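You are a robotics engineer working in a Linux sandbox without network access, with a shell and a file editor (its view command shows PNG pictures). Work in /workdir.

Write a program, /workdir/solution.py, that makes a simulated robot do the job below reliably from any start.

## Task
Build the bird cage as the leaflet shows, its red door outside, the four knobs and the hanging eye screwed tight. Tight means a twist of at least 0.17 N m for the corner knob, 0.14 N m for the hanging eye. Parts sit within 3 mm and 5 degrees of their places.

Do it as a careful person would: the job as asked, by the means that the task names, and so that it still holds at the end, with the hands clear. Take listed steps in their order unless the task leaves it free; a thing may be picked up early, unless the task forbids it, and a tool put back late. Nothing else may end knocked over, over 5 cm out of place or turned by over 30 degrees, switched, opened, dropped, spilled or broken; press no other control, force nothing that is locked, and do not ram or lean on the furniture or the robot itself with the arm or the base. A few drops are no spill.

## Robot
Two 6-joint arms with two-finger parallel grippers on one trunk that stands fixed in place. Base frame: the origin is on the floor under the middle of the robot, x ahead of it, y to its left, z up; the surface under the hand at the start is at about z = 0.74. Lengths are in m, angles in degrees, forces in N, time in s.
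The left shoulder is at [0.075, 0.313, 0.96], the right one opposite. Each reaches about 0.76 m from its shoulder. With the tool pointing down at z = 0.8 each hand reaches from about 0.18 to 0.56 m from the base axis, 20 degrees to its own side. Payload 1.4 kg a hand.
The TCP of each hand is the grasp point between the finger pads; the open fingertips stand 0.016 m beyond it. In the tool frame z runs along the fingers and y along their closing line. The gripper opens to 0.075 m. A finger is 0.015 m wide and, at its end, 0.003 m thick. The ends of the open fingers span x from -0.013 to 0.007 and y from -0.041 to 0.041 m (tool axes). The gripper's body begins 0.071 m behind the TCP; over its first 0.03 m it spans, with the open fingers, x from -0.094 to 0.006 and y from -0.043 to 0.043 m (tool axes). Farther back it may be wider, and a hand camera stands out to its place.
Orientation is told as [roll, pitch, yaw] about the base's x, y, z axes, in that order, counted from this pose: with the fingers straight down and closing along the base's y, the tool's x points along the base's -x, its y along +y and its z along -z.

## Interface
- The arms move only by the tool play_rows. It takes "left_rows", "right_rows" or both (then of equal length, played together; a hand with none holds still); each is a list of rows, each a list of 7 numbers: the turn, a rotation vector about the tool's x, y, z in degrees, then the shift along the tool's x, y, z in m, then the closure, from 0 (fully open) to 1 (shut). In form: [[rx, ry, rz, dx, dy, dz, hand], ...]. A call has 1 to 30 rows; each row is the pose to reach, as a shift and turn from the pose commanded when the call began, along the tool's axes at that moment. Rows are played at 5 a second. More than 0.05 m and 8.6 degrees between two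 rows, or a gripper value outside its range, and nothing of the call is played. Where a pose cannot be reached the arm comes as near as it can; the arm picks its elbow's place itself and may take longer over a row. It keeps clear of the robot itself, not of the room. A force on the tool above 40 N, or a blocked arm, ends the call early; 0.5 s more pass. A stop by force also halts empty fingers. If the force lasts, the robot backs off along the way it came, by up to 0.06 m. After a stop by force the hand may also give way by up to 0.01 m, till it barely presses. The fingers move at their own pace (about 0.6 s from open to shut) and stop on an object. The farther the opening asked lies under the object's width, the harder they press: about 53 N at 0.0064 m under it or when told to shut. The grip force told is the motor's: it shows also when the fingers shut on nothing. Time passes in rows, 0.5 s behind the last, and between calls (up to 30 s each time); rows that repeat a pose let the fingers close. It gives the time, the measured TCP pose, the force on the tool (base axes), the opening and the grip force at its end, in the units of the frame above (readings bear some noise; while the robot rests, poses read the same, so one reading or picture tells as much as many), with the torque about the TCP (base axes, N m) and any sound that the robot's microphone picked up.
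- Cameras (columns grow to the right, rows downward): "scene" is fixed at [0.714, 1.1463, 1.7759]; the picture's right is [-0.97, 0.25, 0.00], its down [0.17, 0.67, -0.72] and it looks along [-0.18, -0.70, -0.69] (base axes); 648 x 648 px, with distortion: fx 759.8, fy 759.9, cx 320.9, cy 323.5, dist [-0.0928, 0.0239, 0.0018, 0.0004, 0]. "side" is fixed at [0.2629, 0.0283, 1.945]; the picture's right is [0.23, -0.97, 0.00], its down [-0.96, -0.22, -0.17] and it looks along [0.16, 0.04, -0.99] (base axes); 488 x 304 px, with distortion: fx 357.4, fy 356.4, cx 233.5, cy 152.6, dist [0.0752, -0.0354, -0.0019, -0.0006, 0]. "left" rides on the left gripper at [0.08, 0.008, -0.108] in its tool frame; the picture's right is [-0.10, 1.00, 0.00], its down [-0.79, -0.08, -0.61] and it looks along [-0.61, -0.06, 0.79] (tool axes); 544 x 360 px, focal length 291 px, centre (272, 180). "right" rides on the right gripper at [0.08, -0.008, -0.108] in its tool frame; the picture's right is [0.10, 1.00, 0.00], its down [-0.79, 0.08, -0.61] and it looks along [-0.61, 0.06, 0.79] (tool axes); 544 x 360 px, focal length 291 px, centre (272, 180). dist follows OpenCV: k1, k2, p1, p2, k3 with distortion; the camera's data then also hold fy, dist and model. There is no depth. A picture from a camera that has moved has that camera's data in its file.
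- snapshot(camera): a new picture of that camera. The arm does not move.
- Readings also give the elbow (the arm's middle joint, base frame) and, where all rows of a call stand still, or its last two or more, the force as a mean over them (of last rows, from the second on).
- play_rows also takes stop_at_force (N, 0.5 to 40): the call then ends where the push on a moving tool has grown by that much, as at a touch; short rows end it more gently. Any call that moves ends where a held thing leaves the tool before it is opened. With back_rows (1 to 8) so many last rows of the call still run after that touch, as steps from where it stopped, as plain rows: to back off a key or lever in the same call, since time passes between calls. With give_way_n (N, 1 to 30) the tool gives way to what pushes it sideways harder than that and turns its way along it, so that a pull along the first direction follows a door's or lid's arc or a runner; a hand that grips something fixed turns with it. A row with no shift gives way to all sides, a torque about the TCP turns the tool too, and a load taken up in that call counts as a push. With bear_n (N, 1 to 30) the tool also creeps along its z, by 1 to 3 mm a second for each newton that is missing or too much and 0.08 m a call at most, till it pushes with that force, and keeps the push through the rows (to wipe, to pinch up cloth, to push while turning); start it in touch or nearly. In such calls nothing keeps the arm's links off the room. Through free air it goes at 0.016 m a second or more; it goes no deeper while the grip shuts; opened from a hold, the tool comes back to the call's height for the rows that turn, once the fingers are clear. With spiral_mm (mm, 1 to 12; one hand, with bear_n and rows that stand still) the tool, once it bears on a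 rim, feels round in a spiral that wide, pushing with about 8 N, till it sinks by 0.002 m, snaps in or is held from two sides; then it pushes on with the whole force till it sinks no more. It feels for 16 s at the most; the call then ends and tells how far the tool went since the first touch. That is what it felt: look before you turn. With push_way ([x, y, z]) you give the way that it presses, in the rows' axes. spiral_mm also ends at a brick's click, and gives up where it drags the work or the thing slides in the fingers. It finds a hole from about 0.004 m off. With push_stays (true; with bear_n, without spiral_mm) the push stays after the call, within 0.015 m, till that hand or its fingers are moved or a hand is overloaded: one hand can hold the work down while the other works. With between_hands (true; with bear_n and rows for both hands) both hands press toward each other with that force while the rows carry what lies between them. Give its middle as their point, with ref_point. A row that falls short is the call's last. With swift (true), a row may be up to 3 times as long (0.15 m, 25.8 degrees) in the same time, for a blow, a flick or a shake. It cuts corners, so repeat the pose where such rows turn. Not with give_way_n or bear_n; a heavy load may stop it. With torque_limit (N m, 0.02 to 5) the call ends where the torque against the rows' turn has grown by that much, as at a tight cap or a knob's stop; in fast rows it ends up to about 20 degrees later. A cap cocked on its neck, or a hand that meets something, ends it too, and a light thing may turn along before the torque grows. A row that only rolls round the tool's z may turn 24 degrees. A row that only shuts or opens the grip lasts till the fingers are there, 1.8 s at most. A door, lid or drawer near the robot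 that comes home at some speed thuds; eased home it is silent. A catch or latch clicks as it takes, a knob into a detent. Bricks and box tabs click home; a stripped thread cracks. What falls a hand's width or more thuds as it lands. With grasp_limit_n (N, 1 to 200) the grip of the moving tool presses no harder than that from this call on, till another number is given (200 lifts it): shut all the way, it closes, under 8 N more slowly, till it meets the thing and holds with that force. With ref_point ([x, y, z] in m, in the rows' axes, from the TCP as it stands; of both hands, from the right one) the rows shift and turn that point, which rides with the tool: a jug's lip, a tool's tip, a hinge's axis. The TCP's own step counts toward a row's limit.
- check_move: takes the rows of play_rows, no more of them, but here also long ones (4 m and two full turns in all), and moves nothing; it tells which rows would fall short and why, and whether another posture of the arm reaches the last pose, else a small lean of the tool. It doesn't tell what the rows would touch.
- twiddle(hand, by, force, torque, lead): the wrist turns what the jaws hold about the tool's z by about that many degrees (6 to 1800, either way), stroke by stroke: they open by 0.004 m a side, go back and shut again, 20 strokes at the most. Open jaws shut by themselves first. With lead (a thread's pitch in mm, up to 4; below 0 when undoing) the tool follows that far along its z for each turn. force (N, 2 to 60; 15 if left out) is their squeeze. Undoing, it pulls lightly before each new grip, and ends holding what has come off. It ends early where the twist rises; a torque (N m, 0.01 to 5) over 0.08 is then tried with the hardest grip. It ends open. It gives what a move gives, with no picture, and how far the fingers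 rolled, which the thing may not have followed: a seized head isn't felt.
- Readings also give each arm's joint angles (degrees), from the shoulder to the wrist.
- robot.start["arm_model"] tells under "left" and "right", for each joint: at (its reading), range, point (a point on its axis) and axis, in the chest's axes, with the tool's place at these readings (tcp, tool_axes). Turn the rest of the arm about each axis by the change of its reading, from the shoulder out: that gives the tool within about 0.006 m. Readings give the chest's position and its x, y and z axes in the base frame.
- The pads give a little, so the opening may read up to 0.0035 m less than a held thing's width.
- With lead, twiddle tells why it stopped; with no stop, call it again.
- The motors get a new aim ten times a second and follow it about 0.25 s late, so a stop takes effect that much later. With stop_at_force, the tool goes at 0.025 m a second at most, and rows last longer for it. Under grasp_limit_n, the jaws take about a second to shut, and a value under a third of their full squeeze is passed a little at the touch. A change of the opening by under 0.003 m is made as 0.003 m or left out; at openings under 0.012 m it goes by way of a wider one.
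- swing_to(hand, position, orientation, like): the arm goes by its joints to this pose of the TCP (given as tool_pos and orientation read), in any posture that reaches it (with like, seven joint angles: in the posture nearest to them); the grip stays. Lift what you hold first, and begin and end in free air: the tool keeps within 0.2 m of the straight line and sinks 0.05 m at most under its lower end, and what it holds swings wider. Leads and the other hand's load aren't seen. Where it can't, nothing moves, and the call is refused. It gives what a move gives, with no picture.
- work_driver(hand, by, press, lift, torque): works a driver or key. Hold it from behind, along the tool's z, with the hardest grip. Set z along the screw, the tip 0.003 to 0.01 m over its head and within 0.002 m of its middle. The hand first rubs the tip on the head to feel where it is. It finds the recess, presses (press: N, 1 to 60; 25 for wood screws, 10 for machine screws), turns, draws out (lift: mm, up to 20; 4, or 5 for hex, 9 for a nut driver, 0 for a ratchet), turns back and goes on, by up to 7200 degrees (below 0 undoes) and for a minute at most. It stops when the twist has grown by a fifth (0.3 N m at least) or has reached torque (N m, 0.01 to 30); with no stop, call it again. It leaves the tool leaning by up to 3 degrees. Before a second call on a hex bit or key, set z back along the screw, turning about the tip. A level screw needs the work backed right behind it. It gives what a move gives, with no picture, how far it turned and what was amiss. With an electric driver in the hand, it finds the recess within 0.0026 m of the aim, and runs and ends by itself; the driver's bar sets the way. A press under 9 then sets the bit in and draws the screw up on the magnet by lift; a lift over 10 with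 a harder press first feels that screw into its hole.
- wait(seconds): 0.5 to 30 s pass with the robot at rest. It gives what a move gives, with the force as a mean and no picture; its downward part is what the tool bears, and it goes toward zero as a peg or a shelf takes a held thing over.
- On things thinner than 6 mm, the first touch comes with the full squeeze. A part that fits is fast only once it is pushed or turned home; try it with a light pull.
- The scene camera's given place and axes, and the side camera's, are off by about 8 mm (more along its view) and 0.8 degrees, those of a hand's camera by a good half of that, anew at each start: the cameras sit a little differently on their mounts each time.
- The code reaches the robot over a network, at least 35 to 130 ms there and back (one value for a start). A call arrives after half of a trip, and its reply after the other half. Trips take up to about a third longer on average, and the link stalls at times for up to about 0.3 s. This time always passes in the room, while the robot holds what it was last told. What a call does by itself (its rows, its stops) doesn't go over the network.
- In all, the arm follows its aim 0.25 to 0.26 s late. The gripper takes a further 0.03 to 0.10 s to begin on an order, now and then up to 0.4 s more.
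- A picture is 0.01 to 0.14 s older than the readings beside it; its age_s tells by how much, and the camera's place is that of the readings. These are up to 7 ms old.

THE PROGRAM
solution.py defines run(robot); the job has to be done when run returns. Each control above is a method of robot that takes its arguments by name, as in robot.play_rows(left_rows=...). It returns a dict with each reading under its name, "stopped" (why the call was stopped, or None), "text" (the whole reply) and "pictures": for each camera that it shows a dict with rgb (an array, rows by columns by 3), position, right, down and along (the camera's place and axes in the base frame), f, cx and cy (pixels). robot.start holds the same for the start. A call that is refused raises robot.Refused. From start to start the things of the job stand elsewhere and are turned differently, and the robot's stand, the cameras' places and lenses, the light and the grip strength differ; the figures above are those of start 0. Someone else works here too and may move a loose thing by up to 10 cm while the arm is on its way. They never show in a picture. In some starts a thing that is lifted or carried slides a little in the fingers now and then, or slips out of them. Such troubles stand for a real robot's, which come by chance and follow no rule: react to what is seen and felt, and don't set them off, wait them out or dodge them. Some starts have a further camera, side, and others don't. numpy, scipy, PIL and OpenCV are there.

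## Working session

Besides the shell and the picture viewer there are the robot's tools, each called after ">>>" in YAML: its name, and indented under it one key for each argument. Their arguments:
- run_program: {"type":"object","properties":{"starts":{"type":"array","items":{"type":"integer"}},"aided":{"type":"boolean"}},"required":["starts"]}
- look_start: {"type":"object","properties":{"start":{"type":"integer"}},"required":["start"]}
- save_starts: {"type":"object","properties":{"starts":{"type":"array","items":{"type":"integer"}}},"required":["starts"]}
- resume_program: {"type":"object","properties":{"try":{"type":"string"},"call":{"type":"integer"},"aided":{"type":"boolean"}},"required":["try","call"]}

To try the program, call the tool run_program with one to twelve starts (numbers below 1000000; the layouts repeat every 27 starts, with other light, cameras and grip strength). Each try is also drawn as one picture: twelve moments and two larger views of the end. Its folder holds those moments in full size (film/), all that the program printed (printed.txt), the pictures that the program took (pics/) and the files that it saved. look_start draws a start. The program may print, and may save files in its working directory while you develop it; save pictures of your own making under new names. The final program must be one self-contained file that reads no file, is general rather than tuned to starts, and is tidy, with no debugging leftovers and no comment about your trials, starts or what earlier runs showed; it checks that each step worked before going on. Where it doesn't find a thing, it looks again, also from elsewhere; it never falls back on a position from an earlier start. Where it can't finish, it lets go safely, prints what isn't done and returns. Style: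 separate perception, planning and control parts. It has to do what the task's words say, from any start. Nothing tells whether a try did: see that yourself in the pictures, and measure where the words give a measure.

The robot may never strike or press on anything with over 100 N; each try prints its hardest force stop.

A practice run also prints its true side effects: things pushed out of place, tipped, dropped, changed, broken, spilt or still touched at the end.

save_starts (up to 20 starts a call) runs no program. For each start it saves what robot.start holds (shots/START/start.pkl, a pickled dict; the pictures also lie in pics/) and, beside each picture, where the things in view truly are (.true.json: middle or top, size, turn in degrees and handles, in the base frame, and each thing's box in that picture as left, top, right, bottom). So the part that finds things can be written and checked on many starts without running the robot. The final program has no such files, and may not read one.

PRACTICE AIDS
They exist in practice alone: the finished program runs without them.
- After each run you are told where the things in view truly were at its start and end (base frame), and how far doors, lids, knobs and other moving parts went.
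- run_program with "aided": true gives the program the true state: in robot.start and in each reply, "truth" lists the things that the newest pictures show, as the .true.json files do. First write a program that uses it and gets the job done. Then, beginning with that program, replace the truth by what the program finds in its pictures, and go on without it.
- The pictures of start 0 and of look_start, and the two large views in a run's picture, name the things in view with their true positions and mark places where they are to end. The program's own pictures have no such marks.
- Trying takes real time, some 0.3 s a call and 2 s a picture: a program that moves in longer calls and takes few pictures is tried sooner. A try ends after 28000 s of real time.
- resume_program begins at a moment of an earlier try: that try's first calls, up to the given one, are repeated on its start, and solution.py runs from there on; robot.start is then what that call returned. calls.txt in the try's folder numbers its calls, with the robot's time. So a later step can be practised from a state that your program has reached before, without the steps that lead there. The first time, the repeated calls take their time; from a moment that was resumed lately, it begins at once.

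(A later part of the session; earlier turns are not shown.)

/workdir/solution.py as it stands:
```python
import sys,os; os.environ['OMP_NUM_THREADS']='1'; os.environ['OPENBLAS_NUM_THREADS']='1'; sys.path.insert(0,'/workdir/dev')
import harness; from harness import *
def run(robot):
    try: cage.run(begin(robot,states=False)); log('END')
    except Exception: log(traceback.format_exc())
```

```bash
cd /workdir/dev; python final.py; wc /workdir/solution.py; cat ../src/j_job.py
```

```text
UNDEFINED k in top
UNDEFINED j in top
UNDEFINED z in top
UNDEFINED across in top
UNDEFINED x in top
UNDEFINED yaw in top
UNUSED VAR row in agreement
3090 lines; longest 144
  3090  20847 172141 /workdir/solution.py


# ---------------------------------------------------------------------------- control: finding and handling the parts

def home(arm):
    return arm.inverse(pose((0.29, 0.06 + 0.33 * arm.side, 1.11), tool_axes(45 * DEG, -15 * DEG * arm.side)))


class Worker:
    """Looks at, picks up, passes on and sets down the parts."""

    def __init__(self, robot):
        self.world = World()
        self.rig, self.planner, self.finder = Rig(robot, self.world), Planner(self.world), Finder(self.world)
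        self.things, self.tools = self.world.things, self.world.tools
        self.fixed, self.engaged = [name for name in robot.start["pictures"] if name not in HANDS], set()

    def jostle(self, size=0.4):
        """Allows for the cage's having been pushed by about so many millimetres."""
        self.things["base"].loosen(spread((size, size, 0), (0, 0, 0.6 * size)))

    def look(self, camera, only=None):
        """Takes a picture and fits to it what is known; where little fits even with the arm at rest, arm and cage are put in doubt."""
        for at_rest in (False, True):
            picture, saved = self.rig.snapshot(camera), self.world.belief.save()
            if camera in HANDS and self.tools[camera].doubt() > 1.0 * DEG:
                self.finder.align(picture)
            picture.supports = self.world.observe(picture, only)
            standing = [thing for thing in picture.supports if thing.line()[-1].parent is self.world.room]
            if camera not in HANDS or len(standing) < 3 or np.median([picture.supports[thing] for thing in standing]) > 0.25:
                break
            log("   poor", at_rest, len(standing), round(np.mean([picture.supports[thing] for thing in standing]), 2))
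            if at_rest:
                self.world.retry(picture, standing, lambda: (self.tools[camera].strain(0.8 * DEG, 0.6 * DEG), self.jostle(6)))
            else:
                self.world.belief.restore(saved)
                self.rig.rest()
        if max(picture.supports.values(), default=0) > PLAIN:
            for thing in standing:
                thing.misses = thing.misses + 1 if picture.supports[thing] < SUPPORTED / 2.5 else 0
        return picture

    def go(self, hand, goal):
        """Moves an arm to joint angles by a free path, sending the other arm home if it is in the way."""
        idle = other(hand)
        self.make_room(hand, self.tools[hand].arm.forward(goal[None]))
        corners = self.planner.path(hand, goal)
        if corners is None and idle not in self.engaged and not self.at_home(idle):
            away = self.planner.path(idle, home(self.tools[idle].arm))
            if away is not None:
                self.rig.travel(idle, away)
        corners = self.planner.path(hand, goal) if corners is None else corners
        if corners is None:
            raise Trouble(f"the {hand} arm finds no free path")
        self.rig.travel(hand, corners)

    def at_home(self, hand):
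        return travel(self.tools[hand].joints(), home(self.tools[hand].arm)) < 0.02

    def go_home(self, hand):
        if not self.at_home(hand):
            self.go(hand, home(self.tools[hand].arm))

    def make_room(self, hand, poses):
        """Sends the other arm home if it is free and near where this one has to go."""
        tool, idle = self.tools[hand], self.tools[other(hand)]
        centres, radii = idle.arm.body(idle.joints(), idle.opening)
        q, near = tool.arm.inverse(np.array(poses)), Space([], centres[0], radii)
        if idle.hand not in self.engaged and near.clearance(tool.arm, q, tool.opening, self.planner.load(hand), own=False).min() < 0.035:
            self.go_home(idle.hand)

    def peer(self, hand, points, wanted):
        """Takes the picture by a hand that shows most of what is wanted of some points, if there is one that shows enough."""
        space, options = self.planner.space(arm=other(hand)), []
        for target in self.world.rng.choice(points, 8, p=wanted / wanted.sum()):
            steep = [view for view in zip(*self.planner.views(hand, target, (0.2, 0.38), space, 500)) if view[1][2, 2] < -0.55]
            options += [(wanted @ self.world.plainness(self.world.imagine(hand, *view), points), view[0]) for view in steep[:24:3]]
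        for gain, q in sorted(options, key=lambda option: -option[0])[:4]:
            corners = self.planner.path(hand, q) if gain > 2.5 else None
            if corners is not None:
                self.rig.travel(hand, corners)
                return self.look(hand)
        return None

    def calibrate(self, hand):
        """Has a hand look at the large parts until it is known how its arm is off."""
        large = [thing for thing in self.world.known() if thing.kind.pinches and thing.kind.radius > 0.06]
        points = np.vstack([np.zeros((0, 3))] + [apply(thing.pose(), thing.kind.points[::50]) for thing in large])
        points = points[(points[:, 1] * self.tools[hand].arm.side > -0.2) & (points[:, 2] < TABLE_Z + 0.06)]
        for _ in range(3):
            if len(points) and self.tools[hand].doubt() > 0.8 * DEG:
                self.peer(hand, points, np.ones(len(points)))

    def tour(self, near=np.zeros(3), within=9.0):
        """Has the free hands take pictures of the table, or of a part of it, until they have shown its spots about twice."""
        spots = itertools.product(np.arange(-0.33, 0.2, 0.045), np.arange(-0.58, 0.6, 0.045), [0.018])
        points, pictures = apply(self.things["table"].pose(), list(spots)), []
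        wanted = 1e-6 + (np.linalg.norm(points[:, :2] - near[:2], axis=1) < within) * np.where(points[:, 0] < 0.7, 1.0, 0.3)
        for hand in [hand for hand in HANDS if not self.world.held(hand)]:
            self.calibrate(hand)
            own, before = points[:, 1] * self.tools[hand].arm.side > -0.15, len(pictures)
            while len(pictures) < before + 7 and (picture := self.peer(hand, points[own], wanted[own])):
                pictures.append(picture)
                wanted *= 1 - 0.75 * self.world.plainness(picture, points)
            self.go_home(hand)
        return pictures

    def survey(self, start):
        """Finds the furniture and the parts, and learns on them how the arms and the cameras are off."""
        for hand in HANDS:
            self.world.sight_fingers(hand, start["pictures"][hand])
            self.rig.anchor(hand)
        for hand in HANDS:
            self.go_home(hand)
        pictures = [self.rig.snapshot(name) for name in self.fixed]
        rack, table = self.things["rack"], self.things["table"]
        if self.finder.find([rack], pictures, 2.0, looks=FULL_RACK):
            raise Trouble("the rack is not to be seen")
        for name, local in SLOTS.items():
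            self.things[name].reset(rack, local, spread((0.5, 0.5, 0.1), (0.3, 0.3, 0.5 if "perch" not in name else 5)))
            self.things[name].known = True
        table.reset(rack, TABLE_FROM_RACK, spread((1.5, 1.5, 0.1), (0.02, 0.02, 0.1)))
        table.known = True
        for picture in pictures:
            self.world.observe(picture)
        big = [self.things[name] for name in ("leaflet", "base", "roof", "tray")]
        for _ in range(2):
            lost = [thing for thing in big if not thing.known]
            self.finder.find([thing for thing in lost if thing.kind.pinches], pictures, 3.0)
            self.finder.find([thing for thing in lost if not thing.kind.pinches], pictures, 3.0,
                             near=apply(table.pose(), (0.2, 0, 0)), askew=25 * DEG)
            for picture in pictures[:len(self.fixed)]:
                self.world.observe(picture, lost)
            self.planner.surveyed = all(thing.known for thing in big)
            pictures += self.tour() if len(pictures) == len(self.fixed) else []
        for kinds in (("cup", "door"), ("knob",), ("eye",)):
            self.finder.find([thing for kind in kinds for thing in self.world.all(kind)], pictures, 2.0)
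        for thing in self.things.values():
            if not thing.known:
                self.seek(thing)
        self.planner.surveyed = True

    def confirm(self, hand, thing):
        """Looks at a thing, which someone may have moved, and gives it up as lost if it is nowhere near."""
        if thing.parent is not self.world.room:
            self.look(hand)
            return
        thing.loosen(spread((2.5, 2.5, 0), (0, 0, 1.5)), thing.kind.middle)
        picture, near, looks = self.look(hand), thing.middle(), self.world.assembly(thing)
        for widen in (lambda: thing.loosen(spread((8, 8, 1), (2, 2, 12)), thing.kind.middle),
                      lambda: self.finder.find([thing], [picture], 2.0, near=near, within=0.11, looks=looks)):
            if picture.supports.get(thing, 1) < PLAIN:
                self.world.retry(picture, self.world.family(thing), widen)
        if picture.supports.get(thing, 1) < 1.3 * SUPPORTED:
            self.world.lose(thing)
            raise Trouble(f"the {thing.name} is not where it was")

    def seek(self, thing):
        """Searches for a thing that has been moved or has fallen, round its last place and then all over the table."""
        near, looks = thing.middle(), self.world.assembly(thing)
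        self.world.lose(thing)
        for within, by_hand in [(0.15, False)] * (thing.name == "base") + [(0.15, True), (9.0, True), (9.0, True)]:
            pictures = (self.tour(near, within) if by_hand else []) + [self.look(name) for name in self.fixed]
            if not self.finder.find([thing], pictures, 2 + 15 * thing.kind.radius, near=near, within=within, looks=looks):
                break
        else:
            raise Trouble(f"the {thing.name} is not to be seen")
        log("found", thing.name, thing.middle() * 1000, near * 1000, round(tilt_of(thing.pose()) / DEG))

    def withdraw(self, hand):
        """Takes a hand out of a tight place: up with what it holds, else by the freest way."""
        tool, thing = self.tools[hand], self.world.held(hand)
        if thing and thing.grasp.fills(tool.opening):
            return self.rig.glide(hand, shifted(tool.pose(), self.planner.site(thing, thing.pose(), 0.0).lift * EZ))
        if thing:
            self.world.lose(thing)
        self.engaged.discard(hand)
        self.rig.open(hand, max(tool.opening, self.rig.asked[hand]))
        space, T = self.planner.space(arm=other(hand)), tool.pose()
        if space.clearance(tool.arm, tool.joints(), tool.opening)[0] < MARGIN:
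            ends = [T] + [shifted(backed(T, back), up * EZ) for back, up in ((0.04, 0), (0.03, 0.03), (0, 0.04))]
            gaps = [np.nan_to_num(space.clearance(tool.arm, tool.arm.inverse(line(T, end, 8)), tool.opening), nan=-1.0) for end in ends]
            self.rig.glide(hand, ends[np.argmax([row.mean() + 3 * row.min() for row in gaps])])

    def recover(self):
        """Takes both hands out of where they are, the empty ones first and home."""
        for hand in sorted(HANDS, key=lambda hand: bool(self.world.held(hand))):
            with contextlib.suppress(Trouble):
                self.withdraw(hand)
                if hand not in self.engaged:
                    self.go_home(hand)
        if self.things["base"].known:
            self.jostle(4)
            self.look("scene", self.world.family(self.things["base"]))

    def catch_up(self, needed):
        """Seeks the loose things that pictures have failed to show, and the cage and a needed thing if they are lost."""
        for thing in self.things.values():
            if thing.known and thing.misses > 1 and thing.parent is self.world.room and thing.kind.pinches:
                with contextlib.suppress(Trouble):
                    self.seek(thing)
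        for thing in (self.things["base"], needed):
            if not thing.known:
                self.seek(thing)

    def persist(self, step, thing, *args, tries=10):
        """Carries out a step with a thing, starting it afresh after each trouble."""
        for tries_left in reversed(range(tries)):
            try:
                self.catch_up(thing)
                step(thing, *args)
                checkpoint(self, thing.name)
                return
            except Trouble as trouble:
                log("TROUBLE", trouble)
                self.recover()
                if not tries_left:
                    raise
                if isinstance(trouble, NoWay) and step != self.put_aside and thing.name != "base":
                    with contextlib.suppress(Trouble):
                        self.dislodge(thing)

    def approach(self, thing, hand, place, opening):
        """Takes the open fingers by sight to a tool pose, which is a function of what is seen of a thing."""
        tool, trim, planned = self.tools[hand], np.zeros(6), place()
        self.make_room(hand, [planned, shifted(planned, 0.1 * EZ)])
        self.rig.open(hand, opening)
        self.go(hand, tool.arm.inverse(backed(planned, STANDOFF)))
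        for back in (0.024, 0):
            self.confirm(hand, thing)
            move, q = gap(place(), planned), tool.arm.inverse(line(tool.pose(), place(), 4)[1:])
            if (np.linalg.norm(move[:3]) > 0.016 or np.linalg.norm(move[3:]) > 20 * DEG
                    or not self.planner.space([thing]).clearance(tool.arm, q, opening).min() > -0.002):
                raise Trouble(f"the {thing.name} is not as it was thought to be")
            self.rig.glide(hand, backed(place(), back), trim=trim)
            trim += 0.7 * self.rig.miss(hand, backed(place(), back))
        if np.linalg.norm(gap(tool.pose(), place())[:3]) > 0.007:
            raise Trouble(f"the {hand} hand does not get to the {thing.name}")
        self.engaged.add(hand)

    def pick(self, thing, hold):
        """Goes to a thing and shuts a hand on it."""
        hand, grasp = hold
        self.approach(thing, hand, lambda: thing.pose() @ grasp.tool, grasp.opening)
        at = mm(gap(inv(grasp.tool) @ inv(thing.pose()) @ self.tools[hand].pose(), np.eye(4)))  # dev
        opening = self.rig.shut(hand, grasp.force)
        log("at", at, round((opening - grasp.width) * 1000, 1))
        if grasp.flat is None and opening > grasp.width / 2:
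            opening = grasp.width = self.rig.shut(hand, grasp.force)
        if not grasp.fills(opening):
            self.rig.open(hand, grasp.opening)
            if not isinstance(thing.parent, Tool):
                self.world.lose(thing)
            raise Trouble(f"the {hand} hand missed the {thing.name}")
        self.world.grip(thing, hold)

    def regard(self, camera, thing):
        """Looks at a held thing, and seeks it more widely if it does not show where it is thought to be."""
        picture = self.look(camera)
        for size in (3, 9):
            if picture.supports.get(thing, 1) < 0.8 * PLAIN:
                self.world.retry(picture, [thing], lambda: (thing.parent.strain(0.7 * DEG), thing.loosen(
                    spread((size, 0.5, size), (3, 1.5 * size, 3)), thing.grasp.centre)))
        log("   ", camera, round(picture.supports.get(thing, -1), 2), tru(self, thing))
        return picture.supports

    def check_hold(self, thing):
        """Looks how a thing now sits in the fingers."""
        hand = thing.parent.hand
        if not thing.grasp.fills(self.tools[hand].opening):
            raise Trouble(f"the {thing.name} slipped out")
        before = thing.local  # dev
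        thing.loosen(spread((0.7, 0.1, 0.7), (0.3, 1.5, 0.3) if thing.grasp.flat else 1.5), thing.grasp.centre)
        self.regard(hand, thing)
        log("hold", mm(gap(thing.local, before)))

    def let_go(self, hand, opening):
        self.rig.open(hand, opening)
        self.engaged.discard(hand)
        self.tools[hand].strain(0.2 * DEG)
        self.rig.glide(hand, backed(self.tools[hand].pose(), STANDOFF), 0.02)

    def carry(self, thing, site):
        """Takes a held thing over a site by a free path, and checks that the way down is free as it then sits in the fingers."""
        tool, top = thing.parent, shifted(site.pose, site.lift * EZ + site.aside)
        self.go(tool.hand, tool.arm.inverse(top @ inv(thing.local)))
        self.check_hold(thing)
        q = tool.arm.inverse(line(shifted(site.pose, site.lift * EZ), site.pose, 5) @ inv(thing.local))
        if not self.planner.space([thing]).clearance(tool.arm, q, tool.opening).min() > -0.003:
            raise Trouble(f"the {thing.name} has turned in the fingers")

    def set_down(self, thing, site):
        """Lowers a held thing onto the table or the rack and leaves it there."""
        hand, rough = thing.parent.hand, 1 if site.kind == "table" else 15
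        self.rig.glide(hand, shifted(site.pose, -0.0015 * EZ) @ inv(thing.local))
        thing.attach(self.world.room)
        if site.rest is None:
            thing.loosen(spread((1.5, 1.5, 3), 3), thing.grasp.centre)
            self.world.expect(thing, self.world.room, site.pose, spread((50, 50, 0.1 * rough), (0.07 * rough, 0.07 * rough, 30)))
        else:
            thing.reset(self.world.room, site.rest, spread((3, 3, 0.1), (0.1, 0.1, 8)))
        self.let_go(hand, thing.grasp.opening)
        self.confirm(hand, thing)

    def bring(self, thing, goals, liking=0.0, **terms):
        """Brings a thing to one of the goal sites, or over it if it is a seat, changing the hold as needed; gives that site."""
        for hold, site in self.planner.route(thing, goals, liking, **terms):
            if not isinstance(thing.parent, Tool):
                lift = self.planner.site(thing, thing.pose()).lift
                self.pick(thing, hold)
                self.rig.glide(hold.hand, shifted(self.tools[hold.hand].pose(), lift * EZ))
                self.check_hold(thing)
            elif thing.parent.hand != hold.hand:
                giver, opening = thing.parent.hand, thing.grasp.opening
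                self.pick(thing, hold)
                self.let_go(giver, opening)
                self.go_home(giver)
            self.carry(thing, site)
            if site.kind in ("table", "rack"):
                self.set_down(thing, site)
        return site

    def put_aside(self, thing):
        """Sets a thing down nearby where the cage leaves it in reach: on its foot if it has one, or at the worst as it lies."""
        lying = ([rest @ twin for rest in thing.kind.rests for twin in thing.kind.twins] if isinstance(thing.parent, Tool)
                 else [thing.kind.resting(thing.pose()[:3, :3])])
        for rests, rough, most in ((thing.kind.stands, None, 18), (lying, self.planner.rough_grasps, math.inf),
                                   (thing.kind.stands, None, math.inf)):
            sites = self.planner.resting_sites(thing, rests if thing.parent is not self.things["rack"] else [])
            sites.sort(key=lambda site: np.linalg.norm(site.pose[:2, 3] - thing.middle()[:2]) + 0.8 * abs(site.pose[0, 3] - 0.38))
            sites = list(itertools.islice((site for site in sites[:120] if self.planner.in_reach(thing, site.pose)), 30)) * 4
            with contextlib.suppress(NoWay):
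                if sites:
                    goals = sites if rough else [self.planner.leaning(thing, site) for site in sites]
                    return self.bring(thing, goals, np.array([2 * tilt_of(site.pose) for site in sites]), makeshifts=rough, most=most)
        raise NoWay(f"there is no way to set the {thing.name} aside")

    def rake(self, thing):
        """Slides a small thing that no hand can take, with the shut fingers, to where it may be taken."""
        (hand, grasp), shift, end = self.planner.shove(thing)
        start = thing.pose()  # dev
        self.approach(thing, hand, lambda: thing.pose() @ grasp.tool, 0.0)
        way = [shifted(thing.pose() @ grasp.tool, step) for step in (0 * EZ, shift, 0.9 * shift + 0.03 * EZ)]
        self.rig.move(hand, np.vstack([self.rig.line(hand, a, b, 0.006) for a, b in zip(way, way[1:])]))
        thing.local = end
        self.let_go(hand, FULL_OPENING / 2)
        self.confirm(hand, thing)
        log("raked", mm(gap(end, start)), mm(gap(thing.pose(), start)))

    def dislodge(self, thing):
        """Gets a thing that has no way to its place to lie elsewhere."""
        try:
            self.persist(self.put_aside, thing, tries=1)
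        except NoWay:
            if thing.parent is self.world.room and thing.kind.radius < 0.06:
                self.persist(self.rake, thing, tries=1)
```

```bash
cd /workdir/dev; cat ../src/k_fit.py ../src/l_job.py
```

```text
# ---------------------------------------------------------------------------- control: putting in and screwing on

class Fitter(Worker):
    """Puts the parts into their seats, and screws them tight."""

    def mind_cage(self, supports):
        """Has the fixed camera look for the cage if a hand's picture that should show it does not."""
        base = self.things["base"]
        seen = [supports[one] for one in self.world.family(base) if one in supports and one.kind.radius > 0.06]
        if seen and max(seen) < 1.3 * SUPPORTED and np.mean(seen) < SUPPORTED:
            self.confirm("scene", base)
            raise Trouble("the cage does not show where it was thought to be")

    def watch(self, thing, target, poses):
        """Sends the free hand to where its camera best shows a held thing and what it goes into."""
        hand, idle = thing.parent.hand, other(thing.parent.hand)
        space = self.planner.space(arm=hand, poses=self.tools[hand].arm.inverse(np.array(poses)))
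        for distances in ((0.12, 0.26 + thing.kind.radius), (0.25, 0.45)):
            q, cameras = self.planner.views(idle, thing.pose()[:3, 3], distances, space, 6000, 200)
            if len(q) > 5:
                break
        chosen = self.world.rng.permutation(len(q))[:30]
        doubts = [self.world.foresee(idle, q[i], cameras[i], thing, self.world.family(target)) for i in chosen]
        log("views", len(q), np.sort(doubts)[:5] * 1000)
        for i in chosen[np.argsort(doubts)[:3]]:
            corners = self.planner.path(idle, q[i])
            if corners is not None:
                self.rig.travel(idle, corners)
                return

    def locate(self, thing, target, poses):
        """Looks from side to side until it is known well enough where a held part is over its target."""
        hand = thing.parent.hand
        for _ in range(3):
            self.watch(thing, target, poses)
            self.mind_cage(self.regard(other(hand), thing))
            self.regard(hand, thing)
            log("  doubt", round(self.world.doubt(thing, target) * 1000, 2))
            if self.world.doubt(thing, target) < 0.0007:
                break

    def insert(self, thing, target, seat, way):
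        """Lowers a held part into a seat on a target, probing round the seat if it does not go in at once, and leaves it there."""
        tool, hand, mouth = thing.parent, thing.parent.hand, way.mouth
        trim, probe = 0.8 * self.rig.sag(hand), np.zeros(3)

        def goal(height, share=0.0):
            return target.pose() @ pose(height * EZ + share * way.aside + probe) @ seat @ inv(thing.local)

        def offset():
            return gap(inv(target.pose()) @ thing.pose(), seat)

        def height():
            tool.strain(0.3 * DEG)
            self.jostle()
            thing.loosen(spread((0.5, 0.1, 0.5), 1), thing.grasp.centre)
            for camera in (other(hand), hand):
                self.regard(camera, thing)
            log("  seen", mm(offset()))
            return offset()[2]

        self.make_room(hand, [goal(way.thread), goal(mouth)])
        poses = [goal(z) for z in np.linspace(way.thread, mouth + way.headroom, 5)]
        self.watch(thing, target, poses)
        self.mind_cage(self.regard(other(hand), thing))
        log("top", mm(offset()), trim / DEG)
        for attempt in range(9):
            above = mouth + 0.04 * thing.kind.radius + (0.0045 if attempt else 0.008)
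            probe[:] = rot_z(2.4 * attempt) @ EX * 0.0007 * math.sqrt(max(attempt - 1, 0))
            self.rig.swoop(hand, goal(mouth + HEADROOM, 0.6), goal(above, 0.3), goal(above, 0.3), trim)
            trim += self.rig.miss(hand, goal(above, 0.3), 0.005) / (1.3 + attempt / 2)
            log("hover", mm(offset()))
            if attempt % 3 == 0:
                self.locate(thing, target, poses)
            else:
                self.regard(other(hand), thing)
            log("  seen", mm(offset()))
            self.rig.swoop(hand, goal(mouth + HEADROOM, 0.3), goal(mouth + 0.005), goal(mouth - 0.006), trim)
            log("down", mm(offset()))
            if height() < max(mouth - 0.003, (mouth + way.thread) / 2):
                break
            tool.strain(0.3 * DEG)
        else:
            raise Trouble(f"the {thing.name} does not go in")
        for beyond in (0.002, 0.008):
            self.rig.glide(hand, goal(way.thread - beyond), 0.008, trim)
            log("bottom", mm(offset()), self.rig.reply[f"{hand}_contact_force"])
            if height() < way.thread + min(0.015, (mouth - way.thread) / 2):
                break
        thing.attach(target)
        self.let_go(hand, thing.grasp.opening)
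        self.judge(thing, pose(way.thread * EZ) @ seat)
        log("  left", mm(offset()), tru(self, thing))

    def judge(self, thing, seat):
        """Learns from both hands' pictures whether a part that has been let go has sunk to its seat or has stuck where it was."""
        self.jostle()
        pictures = [self.look(hand, [one for one in self.world.known() if one is not thing]) for hand in HANDS]
        saved, outcomes = self.world.belief.save(), []
        for local in [seat] + [thing.local] * int(gap(thing.local, seat)[2] > 0.002):
            self.world.belief.restore(saved)
            thing.reset(thing.parent, local, spread((0.7, 0.7, 0.8 if thing.kind.swings else 0.4), (0.6, 0.6, 1.5)))
            supports = [support for picture in pictures for support in self.world.observe(picture, [thing]).values()]
            outcomes.append((sum(supports), max(supports, default=1), self.world.belief.save()))
        log("  judge", [np.round(one[:2], 2) for one in outcomes])
        _, support, estimate = max(outcomes, key=lambda outcome: outcome[0])
        self.world.belief.restore(estimate)
        if support < 0.7 * SUPPORTED:
            self.world.lose(thing)
            raise Trouble(f"the {thing.name} is not in its seat")

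    def seated(self, thing, target, seats, way):
        """Whether a part that no hand holds is down in one of the seats."""
        local = inv(target.pose()) @ thing.pose()
        return not isinstance(thing.parent, Tool) and any(
            np.linalg.norm(local[:2, 3] - seat[:2, 3]) < 0.004 and local[2, 3] - seat[2, 3] < way.thread + 0.0035
            and tilt_of(local) < (12 if way.thread else 4) * DEG for seat in seats)

    def fit(self, thing, target, seats, way, liking=None):
        """Takes a part to one of the given seats on a target and puts it in."""
        if not self.seated(thing, target, seats, way):
            turns_ = [pose(R=rot_z(k * 15 * DEG)) for k in range(24)] if way.thread else thing.kind.twins[::len(thing.kind.twins) // 8 or 1]
            choices = [seat @ turn for seat in seats for turn in turns_]
            goals = [self.planner.site(thing, target.pose() @ pose(way.thread * EZ) @ seat, way.mouth - way.thread + way.headroom,
                                       target.pose()[:3, :3] @ way.aside) for seat in choices]
            site = self.bring(thing, goals, np.repeat(liking, len(turns_)) if liking else 0.0)
            checkpoint(self, "over")
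            self.insert(thing, target, next(seat for seat, goal in zip(choices, goals) if goal is site), way)
            if not self.seated(thing, target, seats, way):
                raise Trouble(f"the {thing.name} is not down in its seat")
        thing.attach(target)

    def tighten(self, thing, seat):
        """Screws a part that sits on its thread down to its seat, until it twice running takes more than the twist asked."""
        firm, ring = 0, thing.kind is KINDS["eye"]
        for bout in range(9 if ring else 1):
            firm = self.screw(thing, seat, firm, ring and bout > 0 and thing.local[2, 3] - seat[2, 3] < 0.003)
            if firm == 2:
                break
        self.jostle()
        thing.loosen(spread((0.3, 0.3, 1.5), 1))
        for hand in HANDS:
            self.look(hand)
        log("  screwed", firm, mm(gap(thing.local, seat)))
        if firm < 2 or thing.local[2, 3] - seat[2, 3] > 0.0035:
            raise Trouble(f"the {thing.name} does not come tight on its seat")

    def screw(self, thing, seat, firm, by_faces):
        """Turns a part stroke by stroke with one hand, and counts on how many strokes in a row have met the twist asked.

        A ring that runs free is taken by its faces and across its rim in turn; only its faces take a real twist."""
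        base, kind, ring = self.things["base"], thing.name.split()[0], thing.kind is KINDS["eye"]
        (hand, grasp), start, swing = self.planner.strokes(thing, base.pose() @ seat, yaw_of(thing.local) if by_faces else None)
        log("strokes", hand, round(tilt_of(grasp.tool @ pose(R=TOOL_DOWN)) / DEG), start / DEG, swing / DEG)
        tool, trim, idle = self.tools[hand], np.zeros(6), [0.07]

        def place(angle):
            local = pose((*(thing.local[:2, 3] + seat[:2, 3]) / 2, max(thing.local[2, 3], seat[2, 3])), rot_z(angle))
            return base.pose() @ local @ grasp.tool

        def arc(a, b, step):
            return [place(angle) for angle in a + (b - a) * ramped(int(abs(b - a) / step) + 3)]

        def grip_angle():
            """The angle nearest to the stroke's start at which the pads meet the part squarely."""
            if by_faces:
                return start - wrap(start - yaw_of(thing.local), math.pi)
            return start - (start - yaw_of(thing.local) + 12 * DEG) % (math.pi / 2) + 12 * DEG if ring else start

        def reached():
            return start - swing / 2 + wrap(yaw_of(inv(base.pose()) @ tool.pose() @ inv(grasp.tool)) - start + swing / 2)

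        self.go_home(other(hand))
        self.approach(thing, hand, lambda: place(grip_angle()), grasp.opening)
        for stroke in range(int(8 * 2 * math.pi / swing)):
            first, force, twist = grip_angle(), SCREW_GRIPS[kind], TWISTS[kind]
            end, pace = min(start - swing, first - 10 * DEG), (3 if firm or by_faces else 7) * DEG
            stopped = self.rig.stroke(hand, 0, force, arc(first, end, pace), trim, torque_limit=twist) or ""
            torque, across = self.rig.reply[f"{hand}_wrist_torque"][2], ring and (tool.opening > 0.024 or "left the tool" in stopped)
            met = "torque" in stopped or torque > np.median(idle) + 1.3 * twist or bool(across and stopped)
            if stopped and not met or not (across or grasp.fills(tool.opening) or ring and tool.opening > grasp.width):
                self.let_go(hand, grasp.opening)
                raise Trouble(f"the {hand} hand has lost the {thing.name}")
            firm, idle = firm + 1 if met and not across else 0, idle + [torque] * (not met)
            log(" stroke", stroke, round(tool.opening * 1000, 1), round((first - reached()) / DEG), round(torque, 2), firm,
                mm(gap(tool.pose(), place(reached()))), self.rig.reply[f"{hand}_contact_force"])
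            if firm == 1:
                self.rig.stroke(hand, 0, force, arc(reached(), max(reached() - 15 * DEG, end - 5 * DEG), 3 * DEG), trim)
                log("   extra", self.rig.reply[f"{hand}_wrist_torque"][2])
            sunk = PITCH * (first - reached()) / (2 * math.pi)
            thing.local = pose(thing.local[:3, 3] - sunk * EZ, rot_z(reached() + across * math.pi / 2))
            thing.loosen(spread((0.1, 0.1, 0.3), (0.3, 0.3, 15 if met else 5)))
            if firm == 2 or by_faces or ring and met:
                break
            if self.rig.stroke(hand, grasp.opening, 200, arc(reached(), grip_angle(), 8 * DEG), trim):
                raise Trouble(f"the {hand} hand has met something at the {thing.name}")
            trim += 0.3 * self.rig.miss(hand, place(grip_angle()))
            if ring or stroke % 3 == 0:
                self.jostle()
                self.look(hand)
                log("     ", mm(gap(thing.local, seat)))
        self.let_go(hand, grasp.opening)
        self.look(hand)
        return firm


# ---------------------------------------------------------------------------- the job

RANK = {"knob": 1, "short": -3, "cup": 1, "perch": 1}


class Builder(Fitter):
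    """Builds the cage in the order of the leaflet."""

    def __init__(self, robot):
        super().__init__(robot)
        self.done = []

    def loose_parts(self):
        parts = [thing for thing in self.world.known() if thing.parent is self.world.room and thing.kind.pinches and thing.name != "base"]
        return sorted(parts, key=lambda thing: thing.kind.radius)

    def in_the_way(self, spot):
        space = Space([(CAGE, spot)])
        return [thing for thing in self.loose_parts()
                if space.gaps(carried(thing.kind, thing.pose())[None, :, :3], thing.kind.balls[:, 3])[0] < 0.012]

    def choose_spot(self):
        """A place for the cage that both arms reach, with little in the way."""
        x = max(0.40, self.things["table"].pose()[0, 3] - 0.27)
        most = min(self.things["rack"].pose()[1, 3] - 0.265, 0.03)
        return min((flat_pose(x, y, CAGE_YAW) for y in np.linspace(min(most, -0.01), most, 5)),
                   key=lambda T: sum(0.5 + 10 * thing.kind.radius for thing in self.in_the_way(T)) + 20 * abs(T[1, 3]))

    def gather(self):
        """Fetches, as far as it can be done now, the parts that the cage would shut in."""
        for thing in self.loose_parts():
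            if abs(thing.middle()[1]) < 0.25 and not self.planner.in_reach(thing, thing.pose()):
                with contextlib.suppress(Trouble):
                    self.persist(self.put_aside, thing, tries=2)

    def clear_spot(self, spot):
        """Takes away what lies where the cage is to stand; the tray goes into the base if there is no other room for it."""
        for thing in self.in_the_way(spot):
            with contextlib.suppress(Trouble):
                self.persist(self.put_aside, thing, tries=2)
        for thing in self.in_the_way(spot):
            self.persist(self.build_in if thing.name == "tray" else self.put_aside, thing)

    def place_base(self, base, spot):
        """Carries the base to its spot, with a hand on each of two rods."""
        holds, way = self.planner.carriage(base, [spot @ twin for twin in base.kind.twins])
        for hand, grasp in holds:
            self.approach(base, hand, lambda: base.pose() @ grasp.tool, grasp.opening)
        if not all([grasp.fills(self.rig.shut(hand, grasp.force)) for hand, grasp in holds]):
            raise Trouble("a hand missed the base")
        try:
            for start, end in zip((base.pose(), *way[1:-1]), way[1:-1]):
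                self.rig.bear(holds, start, end, 0.014)
        finally:
            hand, grasp = holds[0]
            over = self.tools[hand].pose() @ inv(grasp.tool) if self.rig.reply["stopped"] else way[-2]
            base.reset(self.world.room, flat_pose(*over[:2, 3], yaw_of(over)), spread((5, 5, 0.1), (0.05, 0.05, 3)))
            self.rig.bear(holds, over, shifted(base.pose(), -0.002 * EZ), 0.008)
            for hand, grasp in holds:
                self.rig.open(hand, grasp.opening)
        for hand, grasp in holds:
            self.let_go(hand, grasp.opening)
        for hand in HANDS:
            self.confirm(hand, base)
        base.local = base.kind.nearest_twin(base.local, spot)
        miss = gap(base.pose(), spot)
        log("base", mm(miss), tru(self, base))
        if np.linalg.norm(miss[:2]) > 0.02 or abs(miss[5]) > 8 * DEG:
            raise Trouble("the base has not come to its place")

    def empty_seats(self, thing):
        """The seats for a part's kind that no other part has taken, the farthest from the left arm first."""
        base, kind = self.things["base"], thing.name.split()[0]
        taken = [one.local[:2, 3] for one in self.world.all(kind) if one.parent is base and one is not thing]
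        seats = [seat for seat in SEATS[kind] if all(np.linalg.norm(seat[:2, 3] - place) > 0.02 for place in taken)]
        return sorted(seats, key=lambda seat: -np.linalg.norm((base.pose() @ seat)[:2, 3] - (0.06, 0.3)))

    def build_in(self, thing):
        """Fits a part to an empty seat of its kind."""
        kind, seats = thing.name.split()[0], self.empty_seats(thing)
        self.fit(thing, self.things["doorway" if kind == "door" else "base"], seats, WAYS[kind],
                 [RANK.get(kind, 3) * rank for rank in range(len(seats))])

    def screw_on(self, thing):
        self.build_in(thing)
        seat = min(self.empty_seats(thing), key=lambda seat: np.linalg.norm(seat[:3, 3] - thing.local[:3, 3]))
        self.tighten(thing, seat)

    def park(self, doorway):
        """Lays the doorway on the short panels' empty holders, where it no longer hides the long panel."""
        self.bring(doorway, [Site(self.things["rack"].pose() @ local, 0.03, "rack") for local in SHELF])

    def steps(self):
        """The steps after the base, in their order."""
        every, knobs = self.world.all, sorted(self.world.all("knob"), key=lambda knob: -abs(knob.middle()[1]))
        return ([(self.build_in, thing) for kind in ("tray", "cup", "perch", "post", "short") for thing in every(kind)]
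                + [(self.park, self.things["doorway"])]
                + [(self.build_in, self.things[name]) for name in ("long", "doorway", "door", "roof")]
                + [(self.screw_on, thing) for thing in knobs + every("eye")])

    def lay_out(self):
        """Makes room for the cage, and puts its base there."""
        spot = self.choose_spot()
        self.planner.reserved = [(CAGE, spot)]
        log("site", spot[:2, 3], [t.name for t in self.in_the_way(spot)])
        self.gather()
        self.clear_spot(spot)
        self.persist(self.place_base, self.things["base"], spot)
        self.gather()

    def assemble(self):
        for step, thing in self.steps():
            if (step, thing) not in self.done:
                self.persist(step, thing)
                self.done.append((step, thing))

    def undone(self):
        return [thing.name for step, thing in self.steps() if step != self.park and (step, thing) not in self.done]

    def stand_back(self):
        """Sets down what the hands still hold, and takes them clear of the work."""
        for hand in HANDS:
            thing = self.world.held(hand)
            with contextlib.suppress(Trouble):
                if thing:
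                    self.persist(self.put_aside, thing, tries=2)
        for hand in HANDS * 2:
            try:
                self.go_home(hand)
            except Trouble:
                with contextlib.suppress(Trouble):
                    self.withdraw(hand)


def run(robot):
    builder = Builder(robot)
    try:
        builder.survey(robot.start)
        checkpoint(builder, "survey")
        builder.lay_out()
        builder.assemble()
        print("The cage is built; its knobs and its eye are tight.")
    except Trouble as trouble:
        print(f"Stopped because {trouble}. Not in place or not tight: {', '.join(builder.undone())}.")
    builder.stand_back()
```

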